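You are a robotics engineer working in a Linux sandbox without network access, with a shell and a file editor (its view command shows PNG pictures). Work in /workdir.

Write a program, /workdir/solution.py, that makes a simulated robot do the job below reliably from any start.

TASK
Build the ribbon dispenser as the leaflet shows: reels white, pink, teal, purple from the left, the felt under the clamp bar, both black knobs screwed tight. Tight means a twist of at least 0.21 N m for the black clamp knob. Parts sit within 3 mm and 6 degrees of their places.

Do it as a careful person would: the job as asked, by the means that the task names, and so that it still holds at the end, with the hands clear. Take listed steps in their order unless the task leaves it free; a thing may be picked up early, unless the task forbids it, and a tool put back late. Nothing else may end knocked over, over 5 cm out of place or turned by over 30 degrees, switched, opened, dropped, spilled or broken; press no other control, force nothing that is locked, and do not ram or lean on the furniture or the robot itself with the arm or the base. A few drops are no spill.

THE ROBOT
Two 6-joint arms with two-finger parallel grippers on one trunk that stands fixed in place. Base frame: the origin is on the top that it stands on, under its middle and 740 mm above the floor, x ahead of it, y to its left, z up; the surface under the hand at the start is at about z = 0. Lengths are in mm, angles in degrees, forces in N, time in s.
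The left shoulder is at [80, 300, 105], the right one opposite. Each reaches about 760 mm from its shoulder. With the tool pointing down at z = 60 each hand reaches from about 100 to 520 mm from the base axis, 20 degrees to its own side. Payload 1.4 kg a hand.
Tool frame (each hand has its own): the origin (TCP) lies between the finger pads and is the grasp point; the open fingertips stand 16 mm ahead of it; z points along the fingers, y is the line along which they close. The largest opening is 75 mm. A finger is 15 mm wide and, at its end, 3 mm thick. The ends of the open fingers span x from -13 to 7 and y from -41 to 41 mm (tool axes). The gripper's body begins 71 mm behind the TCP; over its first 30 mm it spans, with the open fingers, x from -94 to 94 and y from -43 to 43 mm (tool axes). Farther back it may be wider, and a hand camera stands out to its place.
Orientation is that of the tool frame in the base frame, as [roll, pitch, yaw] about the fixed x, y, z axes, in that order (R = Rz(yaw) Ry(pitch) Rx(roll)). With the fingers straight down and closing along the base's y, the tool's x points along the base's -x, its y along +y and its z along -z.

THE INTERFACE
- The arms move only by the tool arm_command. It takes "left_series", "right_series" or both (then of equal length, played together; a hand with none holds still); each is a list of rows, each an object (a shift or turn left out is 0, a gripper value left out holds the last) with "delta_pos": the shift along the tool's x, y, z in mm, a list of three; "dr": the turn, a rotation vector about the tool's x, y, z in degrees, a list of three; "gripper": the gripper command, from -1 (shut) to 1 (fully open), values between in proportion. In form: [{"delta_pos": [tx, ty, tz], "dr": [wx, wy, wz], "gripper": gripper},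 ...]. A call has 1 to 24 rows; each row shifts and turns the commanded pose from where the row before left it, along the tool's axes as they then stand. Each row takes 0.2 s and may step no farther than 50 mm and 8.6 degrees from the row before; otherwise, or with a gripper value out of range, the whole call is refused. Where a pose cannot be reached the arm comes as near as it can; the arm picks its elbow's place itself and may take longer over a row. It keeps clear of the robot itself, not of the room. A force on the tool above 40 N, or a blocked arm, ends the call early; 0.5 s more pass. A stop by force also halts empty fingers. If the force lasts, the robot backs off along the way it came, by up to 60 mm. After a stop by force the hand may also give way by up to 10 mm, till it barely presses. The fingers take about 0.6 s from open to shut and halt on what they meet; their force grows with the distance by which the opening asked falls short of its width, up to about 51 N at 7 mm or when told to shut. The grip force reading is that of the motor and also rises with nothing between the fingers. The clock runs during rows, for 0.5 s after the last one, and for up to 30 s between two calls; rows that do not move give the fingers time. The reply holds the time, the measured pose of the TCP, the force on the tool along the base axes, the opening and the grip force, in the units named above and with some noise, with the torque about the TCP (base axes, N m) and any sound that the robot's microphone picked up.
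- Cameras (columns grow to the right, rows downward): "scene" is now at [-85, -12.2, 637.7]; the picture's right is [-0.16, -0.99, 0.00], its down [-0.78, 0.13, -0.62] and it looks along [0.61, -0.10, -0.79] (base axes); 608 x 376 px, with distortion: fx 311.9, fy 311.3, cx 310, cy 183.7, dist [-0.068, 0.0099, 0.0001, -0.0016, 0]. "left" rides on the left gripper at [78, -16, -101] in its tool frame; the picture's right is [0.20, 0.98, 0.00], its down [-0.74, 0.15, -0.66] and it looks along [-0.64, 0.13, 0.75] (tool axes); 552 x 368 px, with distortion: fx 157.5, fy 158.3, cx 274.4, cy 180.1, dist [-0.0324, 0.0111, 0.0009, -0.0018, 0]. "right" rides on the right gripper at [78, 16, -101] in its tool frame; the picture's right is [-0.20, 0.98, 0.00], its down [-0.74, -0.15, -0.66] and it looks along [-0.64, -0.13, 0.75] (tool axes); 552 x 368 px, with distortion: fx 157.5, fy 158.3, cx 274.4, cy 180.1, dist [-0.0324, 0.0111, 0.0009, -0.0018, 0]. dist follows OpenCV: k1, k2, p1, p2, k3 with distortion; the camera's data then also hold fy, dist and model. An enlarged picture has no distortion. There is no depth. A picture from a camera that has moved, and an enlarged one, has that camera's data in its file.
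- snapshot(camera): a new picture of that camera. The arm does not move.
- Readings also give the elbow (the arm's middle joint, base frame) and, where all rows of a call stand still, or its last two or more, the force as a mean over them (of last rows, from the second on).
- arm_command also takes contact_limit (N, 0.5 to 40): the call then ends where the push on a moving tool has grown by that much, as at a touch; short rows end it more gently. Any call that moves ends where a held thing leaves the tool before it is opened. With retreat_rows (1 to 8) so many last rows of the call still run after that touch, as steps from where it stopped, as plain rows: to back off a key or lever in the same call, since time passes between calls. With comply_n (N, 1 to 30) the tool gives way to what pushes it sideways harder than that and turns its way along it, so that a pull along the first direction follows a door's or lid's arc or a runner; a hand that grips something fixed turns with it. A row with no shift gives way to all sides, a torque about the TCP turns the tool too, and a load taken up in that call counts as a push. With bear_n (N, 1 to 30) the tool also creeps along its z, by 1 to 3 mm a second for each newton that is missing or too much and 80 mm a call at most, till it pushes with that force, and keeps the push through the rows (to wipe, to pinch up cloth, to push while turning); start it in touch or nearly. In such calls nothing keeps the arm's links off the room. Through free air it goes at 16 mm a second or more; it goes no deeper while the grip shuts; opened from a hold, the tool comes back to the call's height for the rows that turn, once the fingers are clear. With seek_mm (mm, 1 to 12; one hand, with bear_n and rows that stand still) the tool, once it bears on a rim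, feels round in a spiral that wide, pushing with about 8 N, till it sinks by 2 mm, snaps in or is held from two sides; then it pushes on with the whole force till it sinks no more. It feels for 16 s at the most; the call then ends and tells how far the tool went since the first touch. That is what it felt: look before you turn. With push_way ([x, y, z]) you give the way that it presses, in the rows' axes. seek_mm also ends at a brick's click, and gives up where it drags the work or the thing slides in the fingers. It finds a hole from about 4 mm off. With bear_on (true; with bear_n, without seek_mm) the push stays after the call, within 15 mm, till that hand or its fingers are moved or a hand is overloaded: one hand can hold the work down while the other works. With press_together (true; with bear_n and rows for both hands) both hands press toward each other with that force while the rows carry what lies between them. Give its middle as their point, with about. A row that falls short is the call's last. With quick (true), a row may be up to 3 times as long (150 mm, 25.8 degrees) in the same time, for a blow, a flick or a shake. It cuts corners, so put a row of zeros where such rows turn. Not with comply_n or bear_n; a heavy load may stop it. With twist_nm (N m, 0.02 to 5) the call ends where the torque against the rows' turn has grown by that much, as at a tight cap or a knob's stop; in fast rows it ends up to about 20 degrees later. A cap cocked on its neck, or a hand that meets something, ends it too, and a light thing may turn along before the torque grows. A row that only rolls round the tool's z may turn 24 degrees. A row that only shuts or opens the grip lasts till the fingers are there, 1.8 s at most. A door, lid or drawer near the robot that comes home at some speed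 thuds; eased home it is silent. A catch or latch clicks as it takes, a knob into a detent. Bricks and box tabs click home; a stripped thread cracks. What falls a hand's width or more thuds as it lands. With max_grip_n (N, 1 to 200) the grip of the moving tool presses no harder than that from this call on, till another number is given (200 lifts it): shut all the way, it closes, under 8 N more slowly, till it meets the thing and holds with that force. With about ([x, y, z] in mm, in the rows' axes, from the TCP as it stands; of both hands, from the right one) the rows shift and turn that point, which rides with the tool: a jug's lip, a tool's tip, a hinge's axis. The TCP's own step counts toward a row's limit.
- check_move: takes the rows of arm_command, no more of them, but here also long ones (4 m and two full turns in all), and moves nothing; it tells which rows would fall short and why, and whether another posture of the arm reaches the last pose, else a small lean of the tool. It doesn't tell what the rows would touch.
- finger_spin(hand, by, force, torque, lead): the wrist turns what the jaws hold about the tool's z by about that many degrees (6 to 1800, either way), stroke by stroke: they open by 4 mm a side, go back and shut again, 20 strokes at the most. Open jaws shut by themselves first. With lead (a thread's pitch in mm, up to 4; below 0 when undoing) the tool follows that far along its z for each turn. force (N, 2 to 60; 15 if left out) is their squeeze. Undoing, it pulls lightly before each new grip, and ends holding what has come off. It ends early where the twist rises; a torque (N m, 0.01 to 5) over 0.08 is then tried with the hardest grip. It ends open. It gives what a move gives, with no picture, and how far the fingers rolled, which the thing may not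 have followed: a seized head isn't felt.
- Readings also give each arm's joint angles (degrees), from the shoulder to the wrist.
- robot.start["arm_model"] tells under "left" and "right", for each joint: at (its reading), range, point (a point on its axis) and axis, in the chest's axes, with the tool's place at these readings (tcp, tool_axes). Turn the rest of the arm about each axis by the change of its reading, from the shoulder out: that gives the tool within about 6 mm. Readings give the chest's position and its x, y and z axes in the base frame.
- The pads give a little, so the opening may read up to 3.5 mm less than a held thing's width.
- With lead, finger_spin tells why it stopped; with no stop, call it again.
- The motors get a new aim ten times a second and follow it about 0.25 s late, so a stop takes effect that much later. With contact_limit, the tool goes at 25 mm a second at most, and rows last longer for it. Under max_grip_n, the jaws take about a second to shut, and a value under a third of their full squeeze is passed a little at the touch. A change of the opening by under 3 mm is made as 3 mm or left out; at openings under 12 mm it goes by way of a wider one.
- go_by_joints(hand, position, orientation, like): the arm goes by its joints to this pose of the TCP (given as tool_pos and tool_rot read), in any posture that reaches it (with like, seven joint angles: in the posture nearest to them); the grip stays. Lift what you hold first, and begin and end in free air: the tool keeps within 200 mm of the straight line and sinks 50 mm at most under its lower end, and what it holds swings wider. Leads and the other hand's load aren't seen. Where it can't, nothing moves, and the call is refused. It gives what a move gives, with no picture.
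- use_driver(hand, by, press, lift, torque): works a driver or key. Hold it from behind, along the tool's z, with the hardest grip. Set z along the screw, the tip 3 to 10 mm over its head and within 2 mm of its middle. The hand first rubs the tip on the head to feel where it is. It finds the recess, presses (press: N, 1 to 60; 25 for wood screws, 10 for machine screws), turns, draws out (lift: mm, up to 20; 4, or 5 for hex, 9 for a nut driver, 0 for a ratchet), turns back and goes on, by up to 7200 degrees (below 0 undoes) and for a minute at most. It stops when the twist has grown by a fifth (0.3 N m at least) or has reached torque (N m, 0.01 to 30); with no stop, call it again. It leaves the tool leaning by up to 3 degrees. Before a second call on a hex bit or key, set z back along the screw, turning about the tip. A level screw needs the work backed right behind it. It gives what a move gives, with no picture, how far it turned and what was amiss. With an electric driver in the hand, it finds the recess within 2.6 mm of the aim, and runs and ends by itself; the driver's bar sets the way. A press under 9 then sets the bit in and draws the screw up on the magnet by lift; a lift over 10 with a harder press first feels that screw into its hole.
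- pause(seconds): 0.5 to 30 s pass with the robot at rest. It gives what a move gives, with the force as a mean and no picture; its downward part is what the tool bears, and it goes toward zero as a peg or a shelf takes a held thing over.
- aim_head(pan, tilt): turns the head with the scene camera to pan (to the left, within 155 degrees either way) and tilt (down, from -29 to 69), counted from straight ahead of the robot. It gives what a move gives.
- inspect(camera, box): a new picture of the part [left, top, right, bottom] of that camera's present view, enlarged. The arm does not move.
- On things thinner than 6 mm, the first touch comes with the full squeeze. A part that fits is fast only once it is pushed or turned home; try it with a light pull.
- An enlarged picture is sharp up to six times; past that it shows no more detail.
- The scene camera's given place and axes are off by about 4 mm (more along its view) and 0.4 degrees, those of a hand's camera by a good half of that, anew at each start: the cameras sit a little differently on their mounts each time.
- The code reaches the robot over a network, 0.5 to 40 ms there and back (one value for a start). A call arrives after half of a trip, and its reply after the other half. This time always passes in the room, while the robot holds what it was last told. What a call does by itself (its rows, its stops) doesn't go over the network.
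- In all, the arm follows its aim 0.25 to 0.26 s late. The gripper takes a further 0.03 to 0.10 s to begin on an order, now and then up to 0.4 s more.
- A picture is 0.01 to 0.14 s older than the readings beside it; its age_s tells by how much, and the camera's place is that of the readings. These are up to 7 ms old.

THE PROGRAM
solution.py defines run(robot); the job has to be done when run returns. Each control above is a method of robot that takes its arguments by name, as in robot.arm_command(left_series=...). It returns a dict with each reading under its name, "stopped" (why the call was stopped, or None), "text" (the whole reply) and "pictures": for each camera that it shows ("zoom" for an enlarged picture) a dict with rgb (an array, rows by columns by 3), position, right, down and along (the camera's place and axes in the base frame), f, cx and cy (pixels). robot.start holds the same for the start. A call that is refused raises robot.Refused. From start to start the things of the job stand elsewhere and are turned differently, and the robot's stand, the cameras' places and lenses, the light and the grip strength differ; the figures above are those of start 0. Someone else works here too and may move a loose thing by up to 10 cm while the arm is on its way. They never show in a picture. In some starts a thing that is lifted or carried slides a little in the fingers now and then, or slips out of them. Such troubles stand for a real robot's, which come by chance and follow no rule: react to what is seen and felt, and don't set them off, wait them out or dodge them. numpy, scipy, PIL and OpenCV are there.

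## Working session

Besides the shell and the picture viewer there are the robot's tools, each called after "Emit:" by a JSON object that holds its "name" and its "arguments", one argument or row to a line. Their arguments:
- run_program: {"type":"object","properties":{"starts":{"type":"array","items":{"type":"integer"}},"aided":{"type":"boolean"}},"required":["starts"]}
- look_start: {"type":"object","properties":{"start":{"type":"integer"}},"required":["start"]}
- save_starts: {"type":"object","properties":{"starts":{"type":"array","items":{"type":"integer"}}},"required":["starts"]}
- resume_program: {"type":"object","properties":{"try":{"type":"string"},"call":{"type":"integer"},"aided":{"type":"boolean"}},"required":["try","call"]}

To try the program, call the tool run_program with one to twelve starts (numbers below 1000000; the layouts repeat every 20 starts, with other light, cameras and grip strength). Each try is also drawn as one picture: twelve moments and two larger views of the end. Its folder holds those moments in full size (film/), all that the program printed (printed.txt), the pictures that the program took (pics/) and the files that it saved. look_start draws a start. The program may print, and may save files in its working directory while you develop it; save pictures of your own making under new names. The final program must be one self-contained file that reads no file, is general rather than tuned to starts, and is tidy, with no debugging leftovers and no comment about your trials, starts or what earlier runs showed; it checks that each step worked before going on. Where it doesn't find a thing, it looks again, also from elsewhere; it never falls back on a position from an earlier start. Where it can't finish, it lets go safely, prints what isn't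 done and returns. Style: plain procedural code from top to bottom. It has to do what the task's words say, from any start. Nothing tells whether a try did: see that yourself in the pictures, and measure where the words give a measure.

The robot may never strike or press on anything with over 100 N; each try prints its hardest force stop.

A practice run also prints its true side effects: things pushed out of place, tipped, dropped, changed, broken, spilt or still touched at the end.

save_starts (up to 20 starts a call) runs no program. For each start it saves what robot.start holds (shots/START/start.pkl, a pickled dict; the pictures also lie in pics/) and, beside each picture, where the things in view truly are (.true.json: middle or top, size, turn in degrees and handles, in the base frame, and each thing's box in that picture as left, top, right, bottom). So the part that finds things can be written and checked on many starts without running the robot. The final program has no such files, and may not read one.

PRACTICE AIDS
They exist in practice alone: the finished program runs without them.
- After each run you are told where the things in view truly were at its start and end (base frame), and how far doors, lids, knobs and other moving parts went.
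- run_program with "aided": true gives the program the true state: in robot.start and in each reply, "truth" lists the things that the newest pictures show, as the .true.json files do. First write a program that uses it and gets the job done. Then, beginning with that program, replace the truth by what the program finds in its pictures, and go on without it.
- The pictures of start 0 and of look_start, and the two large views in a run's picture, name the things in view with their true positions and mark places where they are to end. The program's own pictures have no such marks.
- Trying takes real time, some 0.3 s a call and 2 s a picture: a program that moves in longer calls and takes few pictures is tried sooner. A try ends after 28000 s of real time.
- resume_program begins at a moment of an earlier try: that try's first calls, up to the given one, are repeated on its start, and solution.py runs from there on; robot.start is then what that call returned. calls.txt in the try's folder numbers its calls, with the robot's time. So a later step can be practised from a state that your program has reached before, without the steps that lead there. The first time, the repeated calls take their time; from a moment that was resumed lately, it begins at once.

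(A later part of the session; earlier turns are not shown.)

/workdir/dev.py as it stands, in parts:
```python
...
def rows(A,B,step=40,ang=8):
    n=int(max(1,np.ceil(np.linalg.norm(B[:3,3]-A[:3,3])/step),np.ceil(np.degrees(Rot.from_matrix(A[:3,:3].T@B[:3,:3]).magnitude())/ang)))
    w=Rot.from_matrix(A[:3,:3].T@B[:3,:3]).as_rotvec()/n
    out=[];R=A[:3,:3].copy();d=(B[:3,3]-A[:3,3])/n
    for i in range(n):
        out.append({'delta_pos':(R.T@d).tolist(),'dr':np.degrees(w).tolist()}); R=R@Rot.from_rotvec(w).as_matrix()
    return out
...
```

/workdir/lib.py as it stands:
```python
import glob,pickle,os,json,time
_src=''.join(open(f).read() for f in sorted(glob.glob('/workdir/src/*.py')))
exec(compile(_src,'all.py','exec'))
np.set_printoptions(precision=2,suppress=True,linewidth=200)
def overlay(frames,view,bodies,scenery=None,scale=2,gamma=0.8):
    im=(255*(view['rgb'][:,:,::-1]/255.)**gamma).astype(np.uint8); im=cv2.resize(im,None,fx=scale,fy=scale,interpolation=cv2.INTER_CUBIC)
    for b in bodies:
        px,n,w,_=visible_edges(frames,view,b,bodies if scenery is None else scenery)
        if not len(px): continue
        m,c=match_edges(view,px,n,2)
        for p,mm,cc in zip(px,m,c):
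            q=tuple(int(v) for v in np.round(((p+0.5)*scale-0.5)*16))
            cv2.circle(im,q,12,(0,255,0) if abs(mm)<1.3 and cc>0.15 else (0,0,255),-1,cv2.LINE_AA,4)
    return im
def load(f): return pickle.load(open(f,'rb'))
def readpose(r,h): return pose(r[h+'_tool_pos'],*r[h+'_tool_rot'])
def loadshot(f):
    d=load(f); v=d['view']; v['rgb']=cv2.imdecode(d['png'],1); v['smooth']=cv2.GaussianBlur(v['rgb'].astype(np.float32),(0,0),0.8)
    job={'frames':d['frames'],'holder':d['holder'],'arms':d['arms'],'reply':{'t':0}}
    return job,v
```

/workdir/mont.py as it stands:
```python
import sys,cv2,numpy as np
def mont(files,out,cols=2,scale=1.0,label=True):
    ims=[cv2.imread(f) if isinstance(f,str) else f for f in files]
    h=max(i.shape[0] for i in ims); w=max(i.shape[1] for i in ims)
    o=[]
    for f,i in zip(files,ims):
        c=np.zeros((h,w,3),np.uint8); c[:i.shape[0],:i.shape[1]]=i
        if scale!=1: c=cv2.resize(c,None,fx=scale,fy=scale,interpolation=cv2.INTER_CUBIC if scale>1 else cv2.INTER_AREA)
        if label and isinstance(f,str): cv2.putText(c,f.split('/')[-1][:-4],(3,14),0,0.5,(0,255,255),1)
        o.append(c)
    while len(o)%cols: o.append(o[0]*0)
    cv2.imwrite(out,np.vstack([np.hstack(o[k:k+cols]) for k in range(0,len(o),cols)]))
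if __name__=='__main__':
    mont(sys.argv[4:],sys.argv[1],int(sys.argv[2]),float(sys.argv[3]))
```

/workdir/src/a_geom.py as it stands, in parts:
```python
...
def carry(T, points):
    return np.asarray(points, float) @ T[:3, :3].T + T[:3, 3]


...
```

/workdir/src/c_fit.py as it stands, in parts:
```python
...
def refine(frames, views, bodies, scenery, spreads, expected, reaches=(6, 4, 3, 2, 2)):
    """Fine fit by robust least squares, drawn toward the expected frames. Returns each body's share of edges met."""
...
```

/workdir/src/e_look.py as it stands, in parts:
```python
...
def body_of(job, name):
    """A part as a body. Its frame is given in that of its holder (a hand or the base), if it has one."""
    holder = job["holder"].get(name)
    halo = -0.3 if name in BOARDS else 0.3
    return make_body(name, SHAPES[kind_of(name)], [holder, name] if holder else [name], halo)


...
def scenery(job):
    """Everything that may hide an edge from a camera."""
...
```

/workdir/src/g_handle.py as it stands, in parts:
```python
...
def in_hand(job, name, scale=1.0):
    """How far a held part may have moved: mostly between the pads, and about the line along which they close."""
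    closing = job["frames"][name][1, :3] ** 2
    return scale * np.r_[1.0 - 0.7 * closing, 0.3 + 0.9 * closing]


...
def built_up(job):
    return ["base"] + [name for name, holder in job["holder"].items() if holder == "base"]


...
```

```bash
cd /workdir && for s in 0 5 11; do echo == $s; awk '/PLAN white/{f=1} f' runs/023_start$s/log.txt | grep -E "MISHAP|PLAN|FINAL|GRIP|HELD|MISS|grip" | cut -c1-130 | head -48; done
```

```text
== 0
 612.4 PLAN white -0.0 right tilt 25 pick [ -0.02 -25.    -0.05] seat 0
 626.3 GRIP white [-0.49  0.68  0.94  0.04  0.09 -0.05]
 627.9 grip right 0 -> 29.3 29.8 F [0.0, 0.3, 0.5] 
 629.3 HELD white [-0.78  0.12  1.07 -0.03  0.02 -0.07]
 633.8 MISS [-3.26 -4.25 55.9  -0.93  0.59  1.72] 12.5 8.2 0.0 0
 636.3 MISS [-0.74 -0.47 50.58 -0.04 -0.1   0.23] 7.2 0.9 0.0 0
 637.9 MISS [-1.06 -0.45 38.27 -0.34  0.14 -0.09] -5.1 1.0 0.0 0
 639.6 MISS [ 0.16  0.91 30.04 -0.07  0.08 -0.09] -13.4 1.5 0 0
 641.3 MISS [-0.15  0.41 20.19 -0.14  0.12 -0.08] -23.2 0.6 0 0
 643.0 MISS [-0.12 -0.02 12.67  0.1  -0.06 -0.05] -30.7 0.1 0 0
 644.5 MISS [ 0.3  -0.26  4.69  0.1  -0.16 -0.12] -38.7 0.4 0.5 0
 646.3 grip right 38.5 -> 38.4 0.1 F [1.8, 1.7, 1.3] 
 647.7 FINAL white [-0.09  0.06  0.03 -0.29  0.   -0.19] 0.98
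 647.7 PLAN pink -0.0 right tilt 25 pick [ -0.14 -25.    -0.73] seat 0
 657.6 GRIP pink [ 0.79 -1.09  0.35  0.43  0.02  0.5 ]
 659.3 grip right 0 -> 29.3 28.6 F [1.0, 0.3, 1.4] 
 660.6 HELD pink [ 0.68  0.22  0.58  0.31 -0.03  0.6 ]
 665.6 MISS [-3.34 -2.02 57.02 -0.27  0.45  1.65] 13.6 4.0 0.0 0
 668.0 MISS [ 1.01 -0.4  50.98 -0.11 -0.52  0.05] 7.6 0.8 0.0 0
 669.7 MISS [ 0.65 -0.36 42.53 -0.15 -0.41  0.11] -0.9 0.7 0.0 0
 671.1 MISS [ 0.89  0.99 42.53  0.37 -0.63 -0.11] -0.9 1.9 2.1 0
 672.4 MISS [ 0.92  1.06 42.58  0.39 -0.68 -0.15] -0.8 2.1 7.1 1
 675.4 MISS [ 0.93  1.19 42.7   0.58 -0.87 -0.14] -0.7 2.4 6.1 2
 678.2 MISS [ 1.21  0.82 42.73  0.76 -0.68 -0.16] -0.7 1.9 6.1 3
 681.2 MISS [ 0.94 -1.34 42.83  0.72 -1.12 -0.23] -0.6 1.8 6.0 4
 684.2 MISS [ 1.13  1.17 42.72  0.87 -1.09 -0.39] -0.7 2.7 6.1 5
 687.0 MISS [ 1.08  0.83 42.72  0.78 -0.98  0.01] -0.7 1.9 5.9 6
 690.1 MISS [ 0.84 -0.19 42.73  0.64 -0.98 -0.01] -0.7 0.8 6.0 7
 692.9 MISS [ 0.79  0.57 42.71  0.7  -1.12 -0.08] -0.7 1.5 6.0 8
 695.8 MISS [ 0.75  0.36 42.68  0.73 -1.22 -0.01] -0.7 1.1 6.0 9
 698.6 MISS [ 0.41 -0.63 42.8   0.8  -1.47 -0.02] -0.6 0.7 6.0 10
 701.4 MISS [ 0.38  1.6  42.73  0.77 -1.21 -0.04] -0.7 3.2 6.1 11
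 704.3 MISS [ 0.38 -0.17 42.68  0.51 -1.14 -0.09] -0.7 0.6 5.9 12
 707.1 MISS [ 0.43  0.39 42.68  0.5  -1.16  0.23] -0.7 1.1 6.0 13
 709.9 MISS [ 0.29  0.59 42.73  0.61 -1.1   0.26] -0.7 1.5 6.0 14
 712.7 MISS [ 0.44  0.46 42.79  0.78 -0.88  0.18] -0.6 1.4 6.1 15
 715.5 MISS [ 0.37 -1.17 42.83  0.44 -0.94 -0.27] -0.6 1.7 6.1 16
 718.5 MISS [ 0.46  0.77 42.71  0.56 -0.91 -0.38] -0.7 1.8 6.0 17
 721.4 MISS [ 0.36  0.31 42.72  0.62 -1.08  0.1 ] -0.7 1.0 5.9 18
 724.2 MISS [ 0.15 -0.91 42.78  0.48 -1.14  0.13] -0.6 1.2 6.0 19
 727.2 MISS [ 0.36  0.8  42.75  0.62 -0.96  0.04] -0.6 1.8 6.1 20
 730.0 MISS [ 0.33  0.87 42.77  0.63 -0.9   0.05] -0.6 1.9 6.0 21
 732.8 MISS [ 0.38  0.74 42.77  0.71 -0.98  0.1 ] -0.6 1.7 6.0 22
 735.6 MISS [ 0.27 -0.33 42.69  0.36 -0.69  0.11] -0.7 0.4 6.0 23
 738.6 MISS [ 0.64  0.56 42.57  0.31 -0.54  0.08] -0.8 1.2 5.9 24
 741.6 MISS [ 0.42 -0.56 42.7   0.4  -0.76  0.04] -0.7 0.7 5.9 25
 744.4 MISS [ 0.42  0.21 42.67  0.45 -0.86 -0.25] -0.7 0.7 6.1 26
 747.2 MISS [ 0.45  0.12 42.65  0.35 -0.77 -0.28] -0.7 0.5 6.0 27
== 5
 620.9 PLAN white -0.0 right tilt 25 pick [  0.54 -25.     2.51] seat 0
 634.3 GRIP white [-1.18  0.78 -0.02  0.17 -0.08 -0.13]
 636.1 grip right 0 -> 29.2 26.8 F [-1.2, 0.2, -0.3] 
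 637.4 HELD white [-0.93  0.21  1.12  0.02 -0.02 -0.09]
 641.6 MISS [ 0.32 -0.33 53.87 -1.32  0.03  1.2 ] 10.5 1.8 0.0 0
 643.9 MISS [-0.44  0.63 45.57 -0.76 -0.04  0.06] 2.2 0.5 0.0 0
 645.3 MISS [-1.17  0.38 41.25 -0.26 -0.22 -0.24] -2.1 0.7 0.0 0
 646.7 MISS [-0.75  0.52 36.09  0.16  0.08 -0.28] -7.3 1.1 0.9 0
 648.4 MISS [ 0.91 -0.63 28.19  0.09 -0.17  0.07] -15.2 1.0 0.7 0
 650.0 MISS [ 0.66 -0.27 21.77  0.31  0.    0.14] -21.6 0.4 0.8 0
 651.5 MISS [ 0.74 -0.18 17.72  0.28  0.08  0.14] -25.7 0.5 2.4 0
 653.0 MISS [ 0.58 -0.15 14.94  0.29  0.12 -0.09] -28.5 0.4 4.9 0
 654.3 MISS [ 0.38 -1.23 11.25 -0.29 -0.12 -0.23] -32.1 2.3 6.2 0
 655.6 MISS [-0.23 -0.12  9.14 -0.06  0.   -0.06] -34.3 0.3 5.3 0
 656.8 MISS [-0.54 -0.39  5.37 -0.3   0.08 -0.11] -38.0 0.9 6.9 0
 658.2 grip right 38.5 -> 38.4 0.0 F [0.3, 0.4, 0.9] 
 659.6 FINAL white [-0.14  0.62 -0.08 -0.34  0.   -0.12] 0.97
 659.6 PLAN pink -0.0 right tilt 25 pick [  0.2  -25.     0.82] seat 0
 670.1 GRIP pink [1.22 0.02 0.59 0.31 0.31 0.05]
 671.9 grip right 0 -> 29.2 27.0 F [-2.3, 0.3, -0.4] 
 673.2 HELD pink [ 0.32  0.39 -0.63  0.6  -0.02  0.01]
 678.1 MISS [ 0.51  0.25 57.58 -1.47 -0.82  0.76] 14.2 0.8 0.0 0
 680.5 MISS [-1.74  0.51 47.19 -0.49 -0.02  0.58] 3.8 1.2 0.0 0
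 681.6 MISS [ 0.59  0.27 46.32 -0.04 -0.25  0.16] 2.9 0.5 0.0 0
 683.1 MISS [ 0.9  -0.76 43.29  0.06 -0.27 -0.19] -0.1 1.3 0.0 0
 684.5 MISS [ 0.85  0.08 43.3   0.9  -0.72 -0.13] -0.1 0.8 2.9 0
 685.6 MISS [ 0.68  0.03 43.36  0.9  -0.8  -0.12] -0.0 0.7 7.9 1
 688.5 MISS [ 0.21 -0.01 43.18  0.84 -0.61 -0.28] -0.2 0.6 6.1 2
 691.3 MISS [ 0.48  3.28 42.98  1.07 -0.44 -0.2 ] -0.4 6.3 5.8 3
 694.3 MISS [ 0.52 -0.57 43.29  1.16 -0.55 -0.11] -0.1 0.5 5.8 4
 697.3 MISS [ 0.42  0.16 43.18  1.07 -0.65 -0.22] -0.2 1.1 6.3 5
 700.1 MISS [ 0.41  1.7  43.1   1.08 -0.75 -0.28] -0.3 3.6 5.9 6
 703.1 MISS [ 0.4   0.05 43.12  0.91 -0.75  0.15] -0.3 0.8 5.9 7
 705.9 MISS [ 0.37 -0.01 43.19  1.05 -0.81  0.13] -0.2 0.8 6.0 8
 708.7 MISS [ 0.22  0.42 43.15  0.94 -0.76 -0.06] -0.2 1.4 6.1 9
 711.5 MISS [ 0.21  0.35 43.15  1.02 -0.83 -0.03] -0.2 1.3 6.0 10
 714.3 MISS [ 0.22  0.4  43.14  0.98 -0.84 -0.  ] -0.3 1.4 6.0 11
 717.1 MISS [ 0.16  1.15 43.12  0.99 -0.71  0.07] -0.3 2.6 6.0 12
 720.1 MISS [ 0.19 -0.79 43.19  0.95 -0.66  0.15] -0.2 0.7 6.0 13
 723.0 MISS [ 0.15 -0.31 43.21  0.85 -0.4  -0.04] -0.2 0.2 6.1 14
 726.0 MISS [-1.48  0.64 38.9   0.29  0.04  0.17] -4.5 1.3 6.0 15
 727.4 MISS [-1.02  0.91 33.05  0.4   0.07  0.22] -10.3 1.9 1.7 0
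 728.8 MISS [ 1.27  0.26 27.71 -0.02  0.23 -0.17] -15.7 0.8 3.2 0
 730.1 MISS [ 0.55 -1.03 18.31 -0.37  0.45 -0.26] -25.1 2.0 3.7 0
 731.7 MISS [ 0.75 -0.84 11.69  0.04  0.03 -0.31] -31.7 1.5 0 0
 733.1 MISS [ 0.01  0.39  5.03  0.5  -0.41  0.17] -38.4 1.1 1.4 0
 734.8 grip right 38.5 -> 38.4 0.1 F [0.9, -0.3, 0.6] 
 736.1 FINAL pink [-0.18  0.35  0.22 -0.62  0.    0.07] 0.98
== 11
 611.5 PLAN white -0.0 right tilt 25 pick [  0.3  -25.     1.25] seat 0
 627.0 GRIP white [-0.1  -0.19 -0.57  0.03  0.04  0.03]
 628.5 grip right 0 -> 29.1 26.4 F [-0.2, 0.1, -0.9] 
 629.9 HELD white [ 0.35 -0.06 -0.47 -0.44 -0.04  0.19]
 634.1 MISS [-6.89  9.51 51.05 -0.8   0.67  1.76] 7.6 15.8 0.0 0
 636.8 MISS [-0.41  1.78 43.66 -0.56  0.24 -0.13] 0.3 2.6 0.0 0
 638.3 MISS [ 0.83 -0.21 38.93 -0.12 -0.03 -0.34] -4.5 0.6 0 0
 639.9 MISS [ 0.65 -1.65 31.3   0.12 -0.24 -0.02] -12.1 2.7 0.3 0
 641.5 MISS [ 0.62 -0.62 24.2   0.13 -0.03 -0.  ] -19.2 0.9 0.6 0
 642.9 MISS [ 0.7  -0.65 17.11  0.11  0.04 -0.03] -26.3 1.0 1.5 0
 644.2 MISS [ 0.44 -0.86 11.21  0.11  0.09 -0.01] -32.2 1.4 1.9 0
 645.7 MISS [0.49 0.62 7.93 0.3  0.05 0.09] -35.5 1.3 3.1 0
 646.9 MISS [-0.01  0.52  3.75 -0.11 -0.3   0.14] -39.7 0.8 5.7 0
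 648.2 grip right 38.5 -> 38.2 0.1 F [-0.2, -1.0, 1.1] 
 649.5 FINAL white [-0.23  1.   -0.3  -0.65  0.   -0.11] 0.98
 649.5 PLAN pink -0.0 right tilt 25 pick [  0.43 -25.     1.86] seat 0
 659.0 GRIP pink [ 0.9   1.03  0.62  0.15 -0.19  0.06]
 660.7 grip right 0 -> 29.4 25.8 F [-0.4, -0.2, -0.4] 
 662.0 HELD pink [ 0.65  0.13  0.59  0.2   0.1  -0.08]
 666.9 MISS [-5.47 11.76 51.81 -0.32  0.56  1.3 ] 8.4 19.7 0.0 0
 669.5 MISS [-1.03  2.5  44.27 -0.39  0.16  0.24] 0.9 4.0 0.0 0
 670.9 MISS [ 1.08  1.62 42.62  0.05 -0.37 -0.09] -0.8 2.8 0 0
 672.3 MISS [ 0.29  1.04 42.4   0.86 -0.93 -0.09] -1.0 2.4 3.4 0
 673.5 MISS [ 0.23  0.98 42.48  0.83 -0.99 -0.12] -0.9 2.2 8.1 1
 676.3 MISS [ 0.3  -0.83 42.62 -0.04 -0.98 -0.43] -0.8 1.5 6.1 2
 679.3 MISS [ 0.85 -0.82 42.57 -0.05 -0.96 -0.01] -0.8 1.4 6.1 3
 682.3 MISS [ 0.67 -0.68 42.24  0.24 -0.87  0.17] -1.2 1.0 6.0 4
 685.3 MISS [ 0.72 -0.55 42.21  0.65 -0.95  0.  ] -1.2 0.7 5.7 5
 688.3 MISS [ 0.79  0.62 42.44  0.69 -0.91  0.03] -1.0 1.5 6.0 6
 691.1 MISS [ 0.56  0.16 42.59  0.54 -1.   -0.05] -0.8 0.7 6.2 7
 693.8 MISS [ 0.47  0.02 42.59  0.57 -1.04 -0.09] -0.8 0.6 6.1 8
 696.6 MISS [ 0.71  0.75 42.23  0.62 -0.86 -0.07] -1.2 1.7 6.0 9
 699.6 MISS [ 0.54  0.27 42.55  0.61 -0.92 -0.1 ] -0.8 0.9 5.6 10
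 702.4 MISS [-0.01 -0.48 41.34  0.4  -0.73 -0.15] -2.1 0.6 6.3 11
 704.0 MISS [-0.31 -0.22 36.32 -0.3   0.06  0.21] -7.1 0.6 4.8 0
 705.4 MISS [-1.16 -0.06 30.79 -0.31  0.22  0.28] -12.6 0.8 4.0 0
 706.8 MISS [-0.91  0.22 20.19  0.19  0.26  0.01] -23.2 0.7 3.5 0
 708.4 MISS [ 0.18 -0.14 11.99  0.08  0.21 -0.1 ] -31.4 0.2 0 0
 710.0 MISS [ 0.63 -0.41  2.76  0.13  0.16 -0.09] -40.6 0.6 0 0
 711.4 grip right 38.5 -> 39.0 0.2 F [1.6, 1.5, 2.2] 
 712.7 FINAL pink [ 0.87  0.05  0.25 -0.59  0.    0.02] 0.89
 712.7 PLAN teal -0.0 right tilt 25 pick [  0.31 -25.     1.33] seat 0
 720.0 GRIP teal [0.07 0.26 0.81 0.05 0.1  0.13]
 721.7 grip right 0 -> 29.4 26.2 F [-0.2, -0.3, 0.7] 
 723.1 HELD teal [-0.06 -0.06  0.84 -0.35  0.   -0.05]
 727.4 MISS [-5.88  8.   54.05 -0.16  1.12  1.82] 10.7 13.7 0.0 0
 729.7 MISS [-0.67  1.82 48.48  0.05  0.11  0.33] 5.1 3.2 0.0 0
 730.9 MISS [-0.23 -0.45 47.67 -0.07 -0.32  0.06] 4.3 0.8 0.0 0
```

```bash
cd /workdir && for s in 0 5 11 4 14 19; do echo == $s; grep -E "FINAL (upr|whi|pin|tea|pur)" runs/023_start$s/log.txt | cut -c1-100; done; awk '/PLAN pink/{f=1} f' runs/023_start0/log.txt | grep -E "shot|MISS|fit" | head -32 | tail -16 | cut -c1-220
```

```text
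== 0
 501.6 FINAL upright 4 [ 0.55 -0.11 -0.96 -0.03  0.84 -0.01] 0.92
 539.4 FINAL upright 2 [-0.06 -0.26 -0.94 -0.17  0.7  -0.03] 0.9
 564.6 FINAL upright 1 [-0.05  0.2  -0.19 -0.25  0.08 -0.02] 0.9
 588.8 FINAL upright 3 [ 0.07  0.03 -0.69 -0.22  0.44 -0.2 ] 0.88
 612.4 FINAL upright 5 [ 0.2  -0.02 -1.4  -0.38  0.67 -0.18] 0.94
 647.7 FINAL white [-0.09  0.06  0.03 -0.29  0.   -0.19] 0.98
== 5
 499.9 FINAL upright 1 [ 0.33 -0.16 -1.09 -0.06  0.78 -0.14] 0.94
 527.1 FINAL upright 2 [-0.    0.22 -0.41 -0.19  0.29 -0.21] 0.88
 554.7 FINAL upright 3 [ 0.21 -0.06 -1.16 -0.17  0.57 -0.09] 0.89
 583.4 FINAL upright 4 [-0.11 -0.13 -0.2  -0.51 -0.1   0.01] 0.88
 620.9 FINAL upright 5 [ 0.01  0.12 -0.52 -0.53 -0.1  -0.07] 0.91
 659.6 FINAL white [-0.14  0.62 -0.08 -0.34  0.   -0.12] 0.97
 736.1 FINAL pink [-0.18  0.35  0.22 -0.62  0.    0.07] 0.98
== 11
 498.4 FINAL upright 3 [ 0.16 -0.06 -1.11 -0.07  0.62 -0.07] 0.91
 523.7 FINAL upright 1 [ 0.49 -0.   -0.85 -0.32  0.56 -0.32] 0.89
 545.9 FINAL upright 2 [ 0.09 -0.11 -0.41 -0.33  0.16 -0.24] 0.88
 571.9 FINAL upright 4 [ 0.16  0.19 -0.72 -0.4   0.09 -0.17] 0.9
 611.5 FINAL upright 5 [ 0.13  0.24 -1.19 -0.71  0.34 -0.21] 0.9
 649.5 FINAL white [-0.23  1.   -0.3  -0.65  0.   -0.11] 0.98
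 712.7 FINAL pink [ 0.87  0.05  0.25 -0.59  0.    0.02] 0.89
== 4
 466.1 FINAL upright 2 [ 0.37  0.15 -0.41 -0.09  0.27  0.1 ] 0.93
 514.6 FINAL upright 1 [ 0.09 -0.14 -0.71 -0.06  0.23  0.16] 0.93
 546.7 FINAL upright 3 [ 0.42 -0.26 -0.27 -0.1   0.11 -0.06] 0.89
 605.9 FINAL upright 4 [-0.13  0.38  0.01 -0.09 -0.11 -0.16] 0.91
 636.1 FINAL upright 5 [-0.11 -0.26 -0.22 -0.06  0.07 -0.07] 0.92
 676.1 FINAL white [ 0.07  0.03 -0.24 -0.31  0.    0.11] 0.99
 730.2 FINAL pink [ 0.74  0.94  0.26 -0.33  0.   -0.24] 0.99
 832.6 FINAL teal [ 0.41 -0.38  0.62 -0.1   0.    0.1 ] 0.99
== 14
 503.9 FINAL upright 1 [ 0.53 -0.38 -0.99 -0.12  0.6  -0.07] 0.92
 527.6 FINAL upright 3 [ 0.39 -0.21 -0.16 -0.18  0.07  0.01] 0.92
 554.3 FINAL upright 2 [-0.06  0.17 -0.83 -0.19  0.46 -0.42] 0.9
 577.1 FINAL upright 4 [-0.2  -0.15 -0.82 -0.33  0.35 -0.19] 0.88
 604.5 FINAL upright 5 [ 0.27 -0.11 -1.14 -0.64  0.38 -0.01] 0.9
 643.5 FINAL white [-0.01  0.67 -0.08 -0.63  0.   -0.21] 0.98
 701.6 FINAL pink [ 0.    0.47  0.16 -0.4   0.   -0.03] 0.98
 733.4 FINAL teal [ 0.59  0.85  0.55 -0.32  0.   -0.08] 0.98
== 19
 486.1 FINAL upright 1 [ 0.13 -0.15 -1.12 -0.03  0.49  0.01] 0.87
 511.0 FINAL upright 2 [ 0.03  0.34 -1.11 -0.29  0.52 -0.15] 0.86
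 536.3 FINAL upright 3 [ 0.07  0.3  -1.26 -0.45  0.52 -0.33] 0.91
 561.6 FINAL upright 5 [ 0.33  0.17 -0.96 -0.52  0.24 -0.41] 0.91
 590.0 FINAL upright 4 [ 0.09  0.24 -1.6  -0.51  0.26 -0.03] 0.92
 626.0 FINAL white [ 0.01  0.75 -0.75 -0.94  0.    0.15] 0.98
 665.6 MISS [-3.34 -2.02 57.02 -0.27  0.45  1.65] 13.6 4.0 0.0 0
 668.0 fit {'base': 0.96, 'felt': 0.0, 'bar': 1.0, 'knob 1': 0.15, 'knob 2': 0.0, 'upright 1': 0.93, 'upright 2': 0.93, 'upright 3': 0.89, 'upright 4': 0.91, 'upright 5': 0.76, 'white': 0.81, 'pink': 0.93} right: [-0.22 
 668.0    shot 207
 668.0 MISS [ 1.01 -0.4  50.98 -0.11 -0.52  0.05] 7.6 0.8 0.0 0
 669.7 fit {'base': 0.96, 'felt': 0.0, 'bar': 1.0, 'knob 1': 0.0, 'knob 2': 0.0, 'upright 1': 0.55, 'upright 2': 0.92, 'upright 3': 0.92, 'upright 4': 0.88, 'upright 5': 0.87, 'white': 0.83, 'pink': 0.96} right: [ 0.27  
 669.7    shot 208
 669.7 MISS [ 0.65 -0.36 42.53 -0.15 -0.41  0.11] -0.9 0.7 0.0 0
 671.1 fit {'base': 0.96, 'felt': 0.0, 'bar': 1.0, 'knob 1': 0.03, 'knob 2': 0.0, 'upright 1': 0.41, 'upright 2': 0.91, 'upright 3': 0.79, 'upright 4': 0.87, 'upright 5': 0.91, 'white': 0.84, 'pink': 0.97} right: [ 0.19 
 671.1    shot 209
 671.1 MISS [ 0.89  0.99 42.53  0.37 -0.63 -0.11] -0.9 1.9 2.1 0
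 672.4 fit {'base': 0.95, 'felt': 0.0, 'bar': 1.0, 'knob 1': 0.06, 'knob 2': 0.0, 'upright 1': 0.37, 'upright 2': 0.91, 'upright 3': 0.79, 'upright 4': 0.86, 'upright 5': 0.92, 'white': 0.86, 'pink': 0.96} right: [ 0.07 
 672.4    shot 210
 672.4 MISS [ 0.92  1.06 42.58  0.39 -0.68 -0.15] -0.8 2.1 7.1 1
 675.4 fit {'base': 0.95, 'felt': 0.0, 'bar': 1.0, 'knob 1': 0.03, 'knob 2': 0.0, 'upright 1': 0.29, 'upright 2': 0.89, 'upright 3': 0.84, 'upright 4': 0.9, 'upright 5': 0.88, 'white': 0.82, 'pink': 0.98} right: [-0.05 -
 675.4    shot 211
 675.4 MISS [ 0.93  1.19 42.7   0.58 -0.87 -0.14] -0.7 2.4 6.1 2
```

```bash
cd /workdir && python3 - <<'E'
from lib import *
from mont import mont
ims=[]
for n in (207,209,211,225):
    job,v=loadshot(f'runs/023_start0/o/{n:03d}.pkl'); ims.append(np.ascontiguousarray(v['rgb'][:,:,::-1]))
ims.append('runs/023_start0/o/207.jpg'); ims.append('runs/023_start0/o/225.jpg')
mont(ims,'/tmp/a.png',2,1.2)
E
```

```text
(no output)
```

View /tmp/a.png

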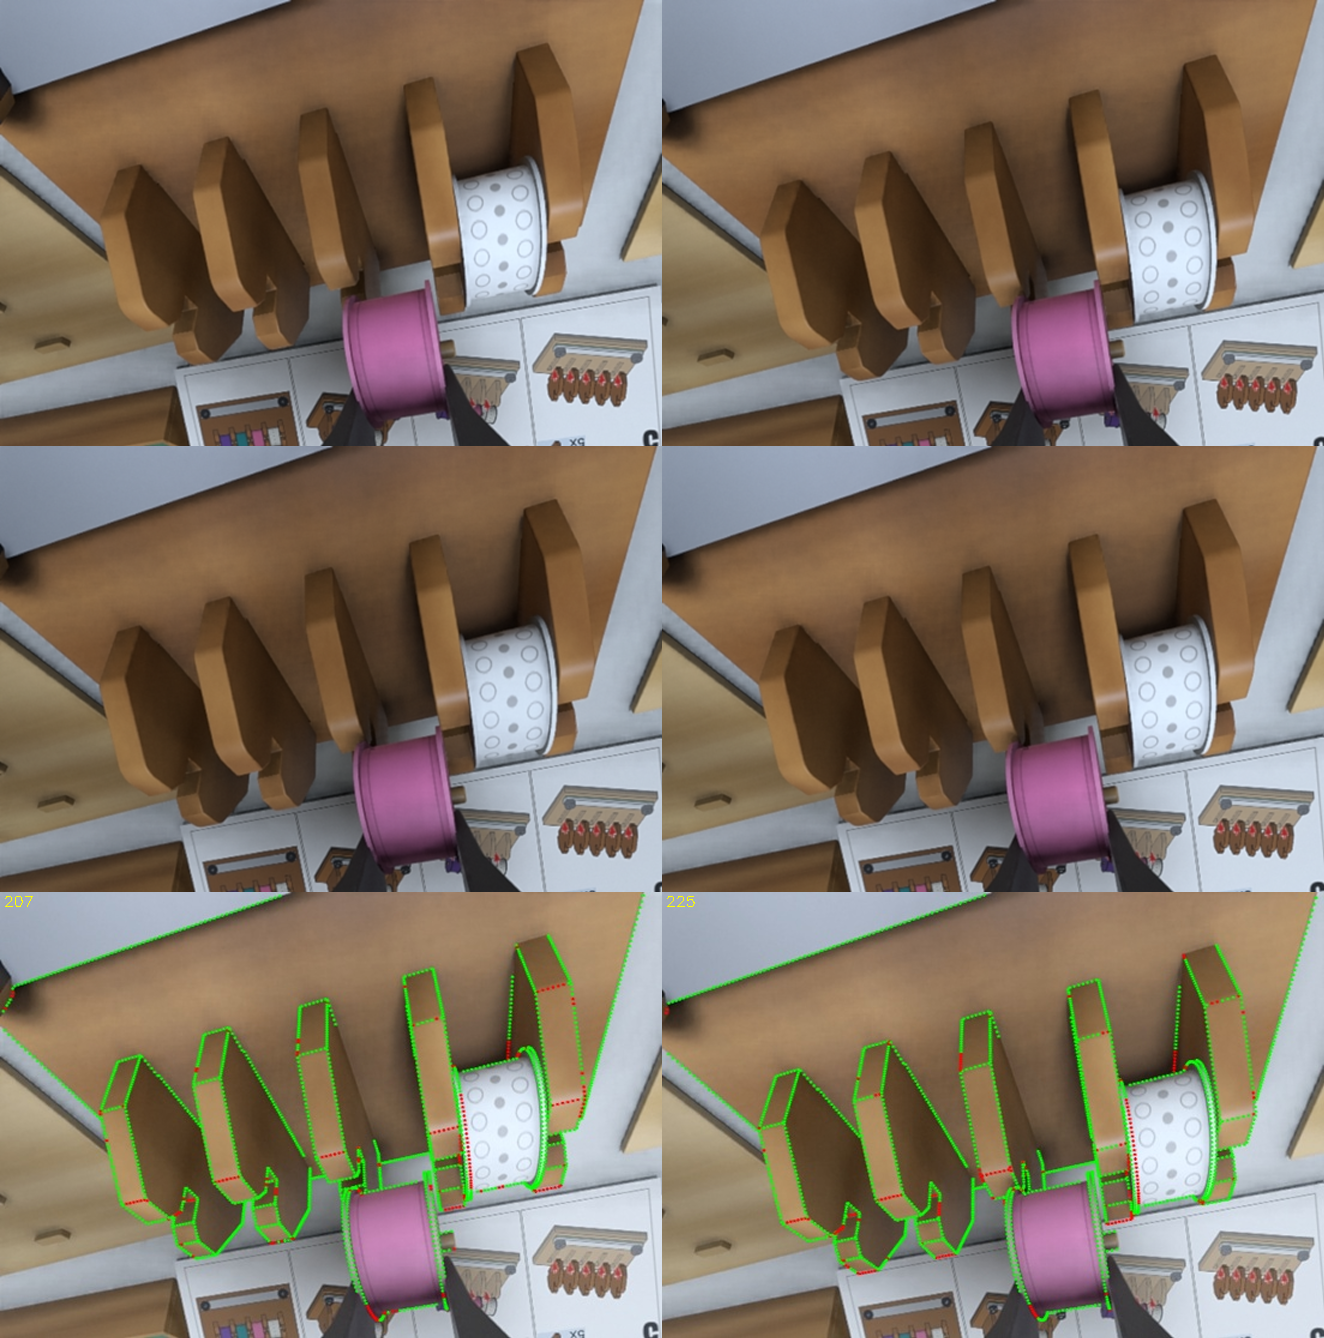

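```bash
cd /workdir && cat > st.py <<'E'
import sys,re,glob
for d in sorted(glob.glob('runs/'+sys.argv[1]+'*')):
    out=[]; n=0; st=0; name=None; t0=0
    for l in open(d+'/log.txt'):
        w=l.split()
        if len(w)<2: continue
        if w[1]=='PLAN':
            name=w[2][:2]; n=0; st=0; t0=float(w[0])
        if w[1]=='MISS': n+=1; st+=int(w[-1])>0
        if w[1]=='CHECKPOINT': out.append(f"{name}{n}"+(f"s{st}" if st else '')+f"/{float(w[0])-t0:.0f}")
        if w[1]=='MISHAP': out.append('['+' '.join(w[2:])+f' @{w[0]}]')
        if w[1]=='FAILED': out.append('FAILED')
    print(d[5:],' '.join(out))
E
python3 st.py 023; grep -E "PLAN|MISS" runs/023_start4/log.txt | awk '/PLAN upright 4/{f=1} /PLAN upright 5/{f=0} f' | cut -c1-100;  grep -E "PLAN|MISS" runs/023_start0/log.txt | awk '/PLAN felt/{f=1} /PLAN knob/{f=0} f' | cut -c1-100
```

```text
023_start0 fe9s1/48 ba7s1/32 kn9/200 kn6/177 up5s2/33 up9s5/38 up5/25 up4/24 up6/24 wh7/35 [pink does not go in @764.1] FAILED
023_start11 fe11/47 ba9/30 kn6/187 kn5/185 up7s3/37 up6/25 up4/22 up5/26 up15s5/40 wh9/38 pi20s11/63 [teal does not go in @819.5] FAILED
023_start14 fe13s2/54 ba7/27 kn8/191 kn8s3/188 up7s2/33 up5/24 up6s2/27 up6/23 up8/27 wh10/39 pi19s8/58 te9/32 [purple does not go in @836.6] FAILED
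023_start19 fe9s1/46 ba9/29 kn7s2/191 kn6/179 up4/30 up5/25 up5/25 up4/25 up7/28 wh9/36 [pink does not go in @737.2] FAILED
023_start4 fe7/44 ba6/28 kn9/182 kn6/176 up6/25 up14s6/48 up10/32 up19s13/59 up11/30 wh14/40 pi9/38 te36s24/102 [purple does not go in @939.0] FAILED
023_start5 fe11s1/49 ba6/26 kn10/200 kn4/183 up6/30 up5/27 up6s2/28 up7/29 up16/38 wh11/39 pi25s15/76 [teal does not go in @850.6] FAILED
 546.7 PLAN upright 4 -0.0 left tilt 25 pick [  1.13 -24.99   5.08] seat 0
 562.6 MISS [ 0.68  8.96 22.87  0.67  1.33 -0.48] 10.9 15.4 0.0 0
 564.6 MISS [ 0.18  1.01 16.73  0.39  0.45 -0.24] 4.7 1.9 0.0 0
 565.7 MISS [-0.45 -0.97 12.69  0.29 -0.15  0.08] 0.7 1.7 0.0 0
 566.9 MISS [-0.27 -1.31 12.02 -0.48 -0.49  0.04] 0.0 2.2 0 0
 568.0 MISS [-0.28 -1.33 12.02 -0.64 -0.55  0.  ] 0.0 2.2 4.3 1
 570.9 MISS [-0.18 -1.47 11.87 -0.93 -0.28 -0.19] -0.1 2.6 6.0 2
 573.5 MISS [-0.06 -1.61 11.74 -1.12 -0.03 -0.27] -0.3 2.9 5.8 3
 576.2 MISS [-0.   -1.6  11.71 -1.19 -0.02 -0.23] -0.3 2.9 5.9 4
 578.9 MISS [ 0.02 -1.54 11.61 -1.23  0.19 -0.06] -0.4 2.6 6.0 5
 581.5 MISS [ 0.35 -1.47 11.51 -1.16  0.37  0.14] -0.5 2.6 5.9 6
 584.2 MISS [ 0.34 -1.48 11.48 -1.4   0.36  0.17] -0.5 2.6 5.9 7
 586.8 MISS [ 0.34 -1.48 11.44 -1.39  0.44  0.17] -0.6 2.6 6.0 8
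 589.5 MISS [ 0.34 -1.4  11.57 -1.32  0.25  0.38] -0.4 2.7 6.0 9
 592.1 MISS [ 0.33 -1.45 11.53 -1.33  0.32  0.24] -0.5 2.6 6.1 10
 594.8 MISS [ 0.24 -1.42 11.52 -1.4   0.3   0.22] -0.5 2.5 6.0 11
 597.5 MISS [ 0.21 -1.46 11.68 -1.18  0.07  0.07] -0.3 2.5 6.0 12
 600.2 MISS [-0.38 -0.02  6.1  -0.58  0.45  0.1 ] -5.9 0.5 6.2 13
 601.5 MISS [-0.2   0.37  2.29 -0.36  0.    0.1 ] -9.7 0.7 0.4 0
 602.9 MISS [-0.08  0.41 -0.3  -0.26  0.12 -0.14] -12.3 0.8 4.6 0
  11.3 PLAN felt -0.0 left tilt 5 pick [ 3.95 -3.97 89.61] seat 0
  41.4 MISS [ 3.36  2.26 35.91  1.33 -0.06  0.66] 9.9 5.1 0.0 0
  43.5 MISS [ 1.89  1.88 27.17  1.09  0.14  0.43] 1.2 3.0 0.0 0
  44.9 MISS [ 0.01  0.27 22.09  0.18  0.13  0.14] -3.9 0.3 0 0
  46.6 MISS [ 0.16 -0.82 16.07 -0.33 -0.16 -0.07] -9.9 0.9 0 0
  48.0 MISS [ 0.08 -1.03 12.36 -0.39 -0.48 -0.28] -13.6 1.1 2.0 0
  49.4 MISS [ 0.03 -1.   12.4  -0.36 -0.44 -0.29] -13.6 1.1 5.3 0
  53.4 MISS [-0.13  0.61  9.13 -0.1  -0.02  0.18] -16.9 0.7 9.0 1
  54.9 MISS [-0.16  0.66  6.48  0.01 -0.02  0.15] -19.5 0.7 2.7 0
  56.1 MISS [-0.26  0.68  3.13 -0.08 -0.06  0.1 ] -22.9 0.8 6.4 0
  58.9 PLAN bar -0.0 left tilt 5 pick [ 3.94 -3.97 89.5 ] seat 0
  75.8 MISS [ 1.05  4.12 32.08  1.63  0.26  0.34] 11.1 4.6 0.0 0
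  77.9 MISS [ 1.57  1.17 22.    0.99  0.22  0.33] 1.0 2.4 0.0 0
  79.3 MISS [ 0.77  0.55 16.31  0.17  0.01  0.13] -4.7 1.1 0 0
  81.0 MISS [ 0.15 -0.46  8.54 -0.54 -0.05 -0.18] -12.5 0.5 0 0
  82.5 MISS [ 0.39 -0.79  4.2  -1.48 -0.25 -0.25] -16.8 0.9 0.2 0
  83.8 MISS [ 0.44 -0.85  4.44 -1.2   0.1  -0.2 ] -16.6 1.0 3.9 0
  87.8 MISS [ 0.21  0.24  2.31 -0.06 -0.02 -0.1 ] -18.7 0.4 8.3 1
```

```bash
cd /workdir && cat > /tmp/an.py <<'E'
import sys,re,glob
import numpy as np
for kind in ('reel','upright'):
  print(kind)
  for d in sorted(glob.glob('runs/023*')):
    seq=[];name=None
    def flush():
        if name and ((name in('white','pink','teal','purple'))==(kind=='reel')) and name not in('felt','bar','knob'):
            k=next((i for i,r in enumerate(seq) if r[6]<0.5),None)
            if k is None: return
            r=seq[k]; ok=r[6]<-2 or (k+1<len(seq) and seq[k+1][6]<-2)
            print(' ',d[9:],name[:4],'ok ' if ok else 'CATCH',' | '.join(f"x{r[0]:.1f} y{r[1]:.1f} h{r[6]:.1f} r{r[3]:.1f}" for r in seq[max(0,k-1):k+2]))
    for l in open(d+'/log.txt'):
        w=l.replace('[',' ').replace(']',' ').split()
        if len(w)<2: continue
        if w[1]=='PLAN': flush(); name=w[2]; seq=[]
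        if w[1]=='MISS': seq.append([float(x) for x in w[2:]])
    flush()
E
python3 /tmp/an.py
```

```text
reel
  start0 whit ok  x-0.7 y-0.5 h7.2 r-0.0 | x-1.1 y-0.5 h-5.1 r-0.3 | x0.2 y0.9 h-13.4 r-0.1
  start0 pink CATCH x1.0 y-0.4 h7.6 r-0.1 | x0.7 y-0.4 h-0.9 r-0.1 | x0.9 y1.0 h-0.9 r0.4
  start11 whit ok  x-6.9 y9.5 h7.6 r-0.8 | x-0.4 y1.8 h0.3 r-0.6 | x0.8 y-0.2 h-4.5 r-0.1
  start11 pink CATCH x-1.0 y2.5 h0.9 r-0.4 | x1.1 y1.6 h-0.8 r0.1 | x0.3 y1.0 h-1.0 r0.9
  start11 teal CATCH x-0.2 y-0.5 h4.3 r-0.1 | x0.9 y-0.1 h-0.1 r0.2 | x1.0 y0.0 h0.1 r0.5
  start14 whit ok  x0.3 y-0.4 h2.8 r-0.0 | x0.7 y-0.6 h-3.0 r-0.1 | x1.2 y-0.6 h-7.9 r-0.1
  start14 pink CATCH x1.4 y0.2 h4.0 r0.1 | x1.0 y-0.2 h-0.2 r0.4 | x1.1 y0.3 h-0.5 r0.6
  start14 teal ok  x-0.5 y0.6 h2.6 r-0.1 | x1.0 y-0.9 h-4.1 r-0.3 | x0.7 y-0.2 h-11.5 r0.1
  start14 purp CATCH x-0.6 y-0.3 h2.4 r-0.1 | x1.0 y1.5 h-0.1 r0.3 | x1.2 y1.8 h-0.2 r0.6
  start19 whit ok  x-2.9 y2.8 h5.9 r-1.9 | x-1.5 y2.8 h0.4 r-0.8 | x-0.2 y-1.0 h-4.5 r-0.1
  start19 pink CATCH x0.3 y0.4 h4.2 r0.3 | x-0.0 y-0.2 h-0.6 r0.3 | x0.0 y0.0 h-0.6 r0.5
  start4 whit ok  x0.4 y0.2 h0.7 r0.2 | x1.0 y0.4 h-4.5 r0.3 | x0.2 y-1.6 h-11.2 r-0.2
  start4 pink ok  x-0.4 y0.6 h5.3 r-0.3 | x0.5 y-0.4 h-2.1 r-0.2 | x-0.1 y-0.1 h-7.4 r0.4
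  start4 teal CATCH x0.1 y0.2 h3.9 r0.4 | x0.3 y-0.3 h-0.3 r0.1 | x0.5 y0.7 h-0.5 r0.5
  start4 purp CATCH x1.2 y-0.1 h4.6 r0.2 | x0.4 y1.0 h0.1 r-0.0 | x0.1 y0.9 h-0.4 r0.5
  start5 whit ok  x-0.4 y0.6 h2.2 r-0.8 | x-1.2 y0.4 h-2.1 r-0.3 | x-0.8 y0.5 h-7.3 r0.2
  start5 pink CATCH x0.6 y0.3 h2.9 r-0.0 | x0.9 y-0.8 h-0.1 r0.1 | x0.8 y0.1 h-0.1 r0.9
  start5 teal CATCH x0.5 y-0.5 h4.2 r-0.1 | x0.4 y0.1 h-0.1 r0.3 | x0.6 y1.5 h-0.3 r0.7
upright
  start0 upri CATCH x3.4 y7.5 h-0.1 r1.1 | x4.0 y2.9 h0.2 r0.1
  start0 upri CATCH x1.9 y6.0 h1.5 r0.9 | x3.3 y3.3 h-0.1 r-0.1 | x3.1 y2.8 h0.0 r0.1
  start0 upri ok  x0.8 y0.5 h3.3 r0.5 | x0.9 y0.7 h-1.1 r0.5 | x0.1 y0.3 h-7.7 r0.2
  start0 upri ok  x0.4 y0.8 h1.0 r0.1 | x0.5 y-0.1 h-3.0 r0.3 | x0.4 y-0.1 h-12.1 r0.3
  start0 upri ok  x0.3 y0.1 h3.4 r0.2 | x0.2 y0.2 h-2.6 r0.2 | x-0.0 y-0.2 h-8.9 r0.1
  start11 upri CATCH x6.0 y6.9 h6.0 r0.7 | x3.8 y3.9 h-0.3 r0.6 | x2.5 y2.4 h-0.2 r0.0
  start11 upri ok  x-0.0 y-0.4 h5.3 r-0.1 | x-0.2 y-0.2 h-4.9 r0.1 | x-0.1 y-0.1 h-11.0 r0.1
  start11 upri ok  x0.8 y0.9 h1.1 r0.4 | x0.2 y0.5 h-7.2 r0.3 | x0.0 y0.0 h-12.5 r0.1
  start11 upri ok  x-0.2 y-0.3 h3.1 r0.1 | x-0.1 y0.1 h-4.7 r0.2 | x-0.2 y0.1 h-11.9 r0.3
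  start11 upri CATCH x-0.3 y-0.3 h3.3 r-0.0 | x1.3 y-1.9 h-0.6 r-0.1 | x1.3 y-2.0 h-0.6 r-0.6
  start14 upri CATCH x5.7 y6.6 h4.3 r1.1 | x1.9 y-0.3 h-0.2 r0.7 | x1.8 y-0.1 h-0.8 r-0.3
  start14 upri ok  x2.3 y0.5 h1.7 r0.3 | x0.1 y0.4 h-0.2 r0.4 | x0.0 y-0.2 h-5.4 r-0.0
  start14 upri CATCH x3.3 y5.6 h8.8 r0.9 | x0.8 y3.3 h-0.5 r0.6 | x0.8 y3.1 h-0.2 r-0.1
  start14 upri ok  x0.4 y0.4 h1.6 r0.3 | x-0.3 y-0.1 h-3.5 r0.1 | x-0.5 y-0.1 h-10.5 r0.0
  start14 upri ok  x0.2 y-0.4 h2.4 r0.1 | x1.6 y-0.9 h-0.9 r-0.3 | x0.1 y0.5 h-3.9 r-0.1
  start19 upri ok  x9.1 y5.6 h7.7 r0.6 | x2.5 y1.9 h-0.3 r0.3 | x0.5 y-0.2 h-5.5 r0.2
  start19 upri ok  x4.0 y0.2 h2.1 r-0.0 | x0.6 y0.8 h-1.1 r0.4 | x0.2 y0.4 h-6.2 r-0.0
  start19 upri ok  x0.9 y-0.2 h6.2 r-0.0 | x-0.0 y0.3 h-2.3 r0.3 | x0.1 y0.1 h-6.9 r0.1
  start19 upri ok  x1.7 y6.4 h7.5 r-0.6 | x0.9 y1.9 h0.0 r0.4 | x-0.4 y0.9 h-6.2 r0.4
  start19 upri ok  x0.7 y0.3 h2.6 r0.7 | x0.5 y0.3 h0.3 r0.3 | x-0.3 y0.8 h-2.9 r0.2
  start4 upri ok  x0.0 y-0.3 h2.6 r-0.1 | x-0.3 y-0.0 h-2.8 r-0.1 | x0.4 y0.3 h-7.0 r-0.1
  start4 upri CATCH x0.4 y-1.0 h5.8 r-0.3 | x-0.5 y0.5 h-0.7 r0.2 | x-0.7 y0.2 h-0.5 r-0.3
  start4 upri ok  x-0.4 y0.1 h2.7 r0.1 | x-0.3 y0.1 h-1.7 r0.1 | x-0.1 y0.1 h-6.9 r-0.3
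  start4 upri CATCH x-0.5 y-1.0 h0.7 r0.3 | x-0.3 y-1.3 h0.0 r-0.5 | x-0.3 y-1.3 h0.0 r-0.6
  start4 upri CATCH x-0.4 y-0.5 h1.8 r-0.1 | x-0.1 y-1.0 h0.4 r-0.2 | x-0.3 y-0.5 h-1.7 r-0.2
  start5 upri ok  x3.0 y0.8 h5.0 r0.3 | x0.7 y0.1 h-2.6 r0.5 | x0.7 y0.1 h-5.1 r0.1
  start5 upri ok  x-0.1 y-0.1 h1.5 r0.2 | x0.6 y0.1 h-6.1 r0.3 | x0.2 y0.2 h-12.2 r0.0
  start5 upri CATCH x8.5 y13.3 h7.2 r1.4 | x0.7 y3.0 h-0.3 r0.4 | x0.5 y1.6 h-0.0 r-0.3
  start5 upri ok  x1.6 y-1.6 h1.4 r0.1 | x-1.0 y-0.0 h-0.2 r0.3 | x0.6 y0.4 h-3.9 r0.3
  start5 upri ok  x0.5 y0.1 h3.6 r0.1 | x1.3 y-0.8 h-0.1 r-0.0 | x0.1 y0.5 h-7.7 r0.1
```

```bash
cd /workdir && export OMP_NUM_THREADS=1 OPENBLAS_NUM_THREADS=1 && cat > /tmp/an2.py <<'E'
import sys; sys.path.insert(0,'/workdir')
from lib import *
for s in (0,5,11,14,19,4):
    d=f'runs/023_start{s}'; name=None; last=None; rows=[]
    for l in open(d+'/log.txt'):
        w=l.replace('[',' ').replace(']',' ').split()
        if len(w)<2: continue
        if w[1]=='PLAN': name=w[2]; cnt=0
        if w[1]=='shot': last=int(w[2])
        if w[1]=='MISS' and name in REEL_ORDER:
            cnt+=1
            if cnt==2 : rows.append((name,last,float(w[8])))
    for name,n,h in rows:
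        job,v=loadshot(f'{d}/o/{n:03d}.pkl'); F=job['frames']
        ups=sorted([u for u in job['holder'] if u.startswith('upright')],key=lambda u:-F[u][1,3])
        sp={'right':np.array(FINE,float),name:in_hand(job,name),**{u:np.array([0.3,0.6,0.3,1.0,0.2,0.5]) for u in ups}}
        names=built_up(job)+[name]
        met,doubt=refine(F,[v],[body_of(job,b) for b in names],scenery(job),sp,dict(F),(3,3,2,2))
        tops=[carry(F[u],(0,0,78))[1] for u in ups]; feet=[F[u][1,3] for u in ups]
        nom=np.array([2,1,0,-1,-2])*SLOT_PITCH
        print(s,name[:4],h,'tops',np.array(tops)-nom,'feet',np.array(feet)-nom)
E
python3 /tmp/an2.py
```

```text
0 whit 7.2 tops [-0.23 -0.03  0.41 -0.77 -0.8 ] feet [-0.17 -0.2   0.01 -0.51 -0.3 ]
0 pink 7.6 tops [ 0.54  0.25  0.64 -0.36 -0.5 ] feet [ 0.   -0.06  0.16 -0.41 -0.28]
5 whit 2.2 tops [ 0.12  0.09 -0.66  0.09 -1.23] feet [ 0.   -0.3  -0.4   0.04 -0.48]
5 pink 3.8 tops [ 0.47  0.13 -0.14  0.33 -0.88] feet [ 0.05 -0.08 -0.24  0.12 -0.46]
5 teal 6.1 tops [ 0.32  0.34  0.19  0.33 -0.74] feet [ 0.03 -0.08  0.    0.15 -0.41]
11 whit 0.3 tops [ 0.37  0.23 -0.03 -0.41 -1.13] feet [ 0.12 -0.08 -0.3  -0.22 -0.43]
11 pink 0.9 tops [ 1.4   0.07  0.17 -0.07 -0.72] feet [ 0.3   0.07 -0.22 -0.15 -0.41]
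11 teal 5.1 tops [ 1.68  0.59  0.52  0.49 -0.22] feet [ 0.43  0.04 -0.22 -0.04 -0.37]
14 whit 2.9 tops [ 0.12 -0.09  0.07  0.05 -1.37] feet [-0.21 -0.38 -0.   -0.29 -0.69]
14 pink 4.9 tops [ 1.   -1.04  0.56  0.31 -0.8 ] feet [-0.01 -0.25  0.13 -0.22 -0.63]
14 teal 4.9 tops [ 0.92  0.88  0.38  0.   -0.74] feet [ 0.01 -0.1   0.16 -0.26 -0.61]
14 purp 5.3 tops [ 0.76  0.86  0.87  0.18 -0.25] feet [-0.11 -0.01 -0.03 -0.15 -0.48]
19 whit 0.4 tops [ 0.35  0.46  0.26  0.04 -0.94] feet [ 0.09 -0.01  0.07  0.11 -0.43]
19 pink 2.4 tops [ 0.8   0.61  0.65  0.46 -0.51] feet [ 0.16 -0.    0.2   0.24 -0.41]
4 whit 4.0 tops [-0.36  0.51 -0.24 -0.47  0.16] feet [-0.26  0.3  -0.43 -0.39  0.11]
4 pink 5.3 tops [-0.18  0.12 -0.44 -0.47  0.18] feet [-0.38  0.24 -0.43 -0.4   0.04]
4 teal 5.5 tops [-0.11  0.29 -1.54 -0.04  0.34] feet [-0.3   0.16 -0.41 -0.23  0.07]
4 purp 6.8 tops [-0.17  0.36  0.09  0.15  0.31] feet [-0.26  0.32 -0.16 -0.05  0.12]
```

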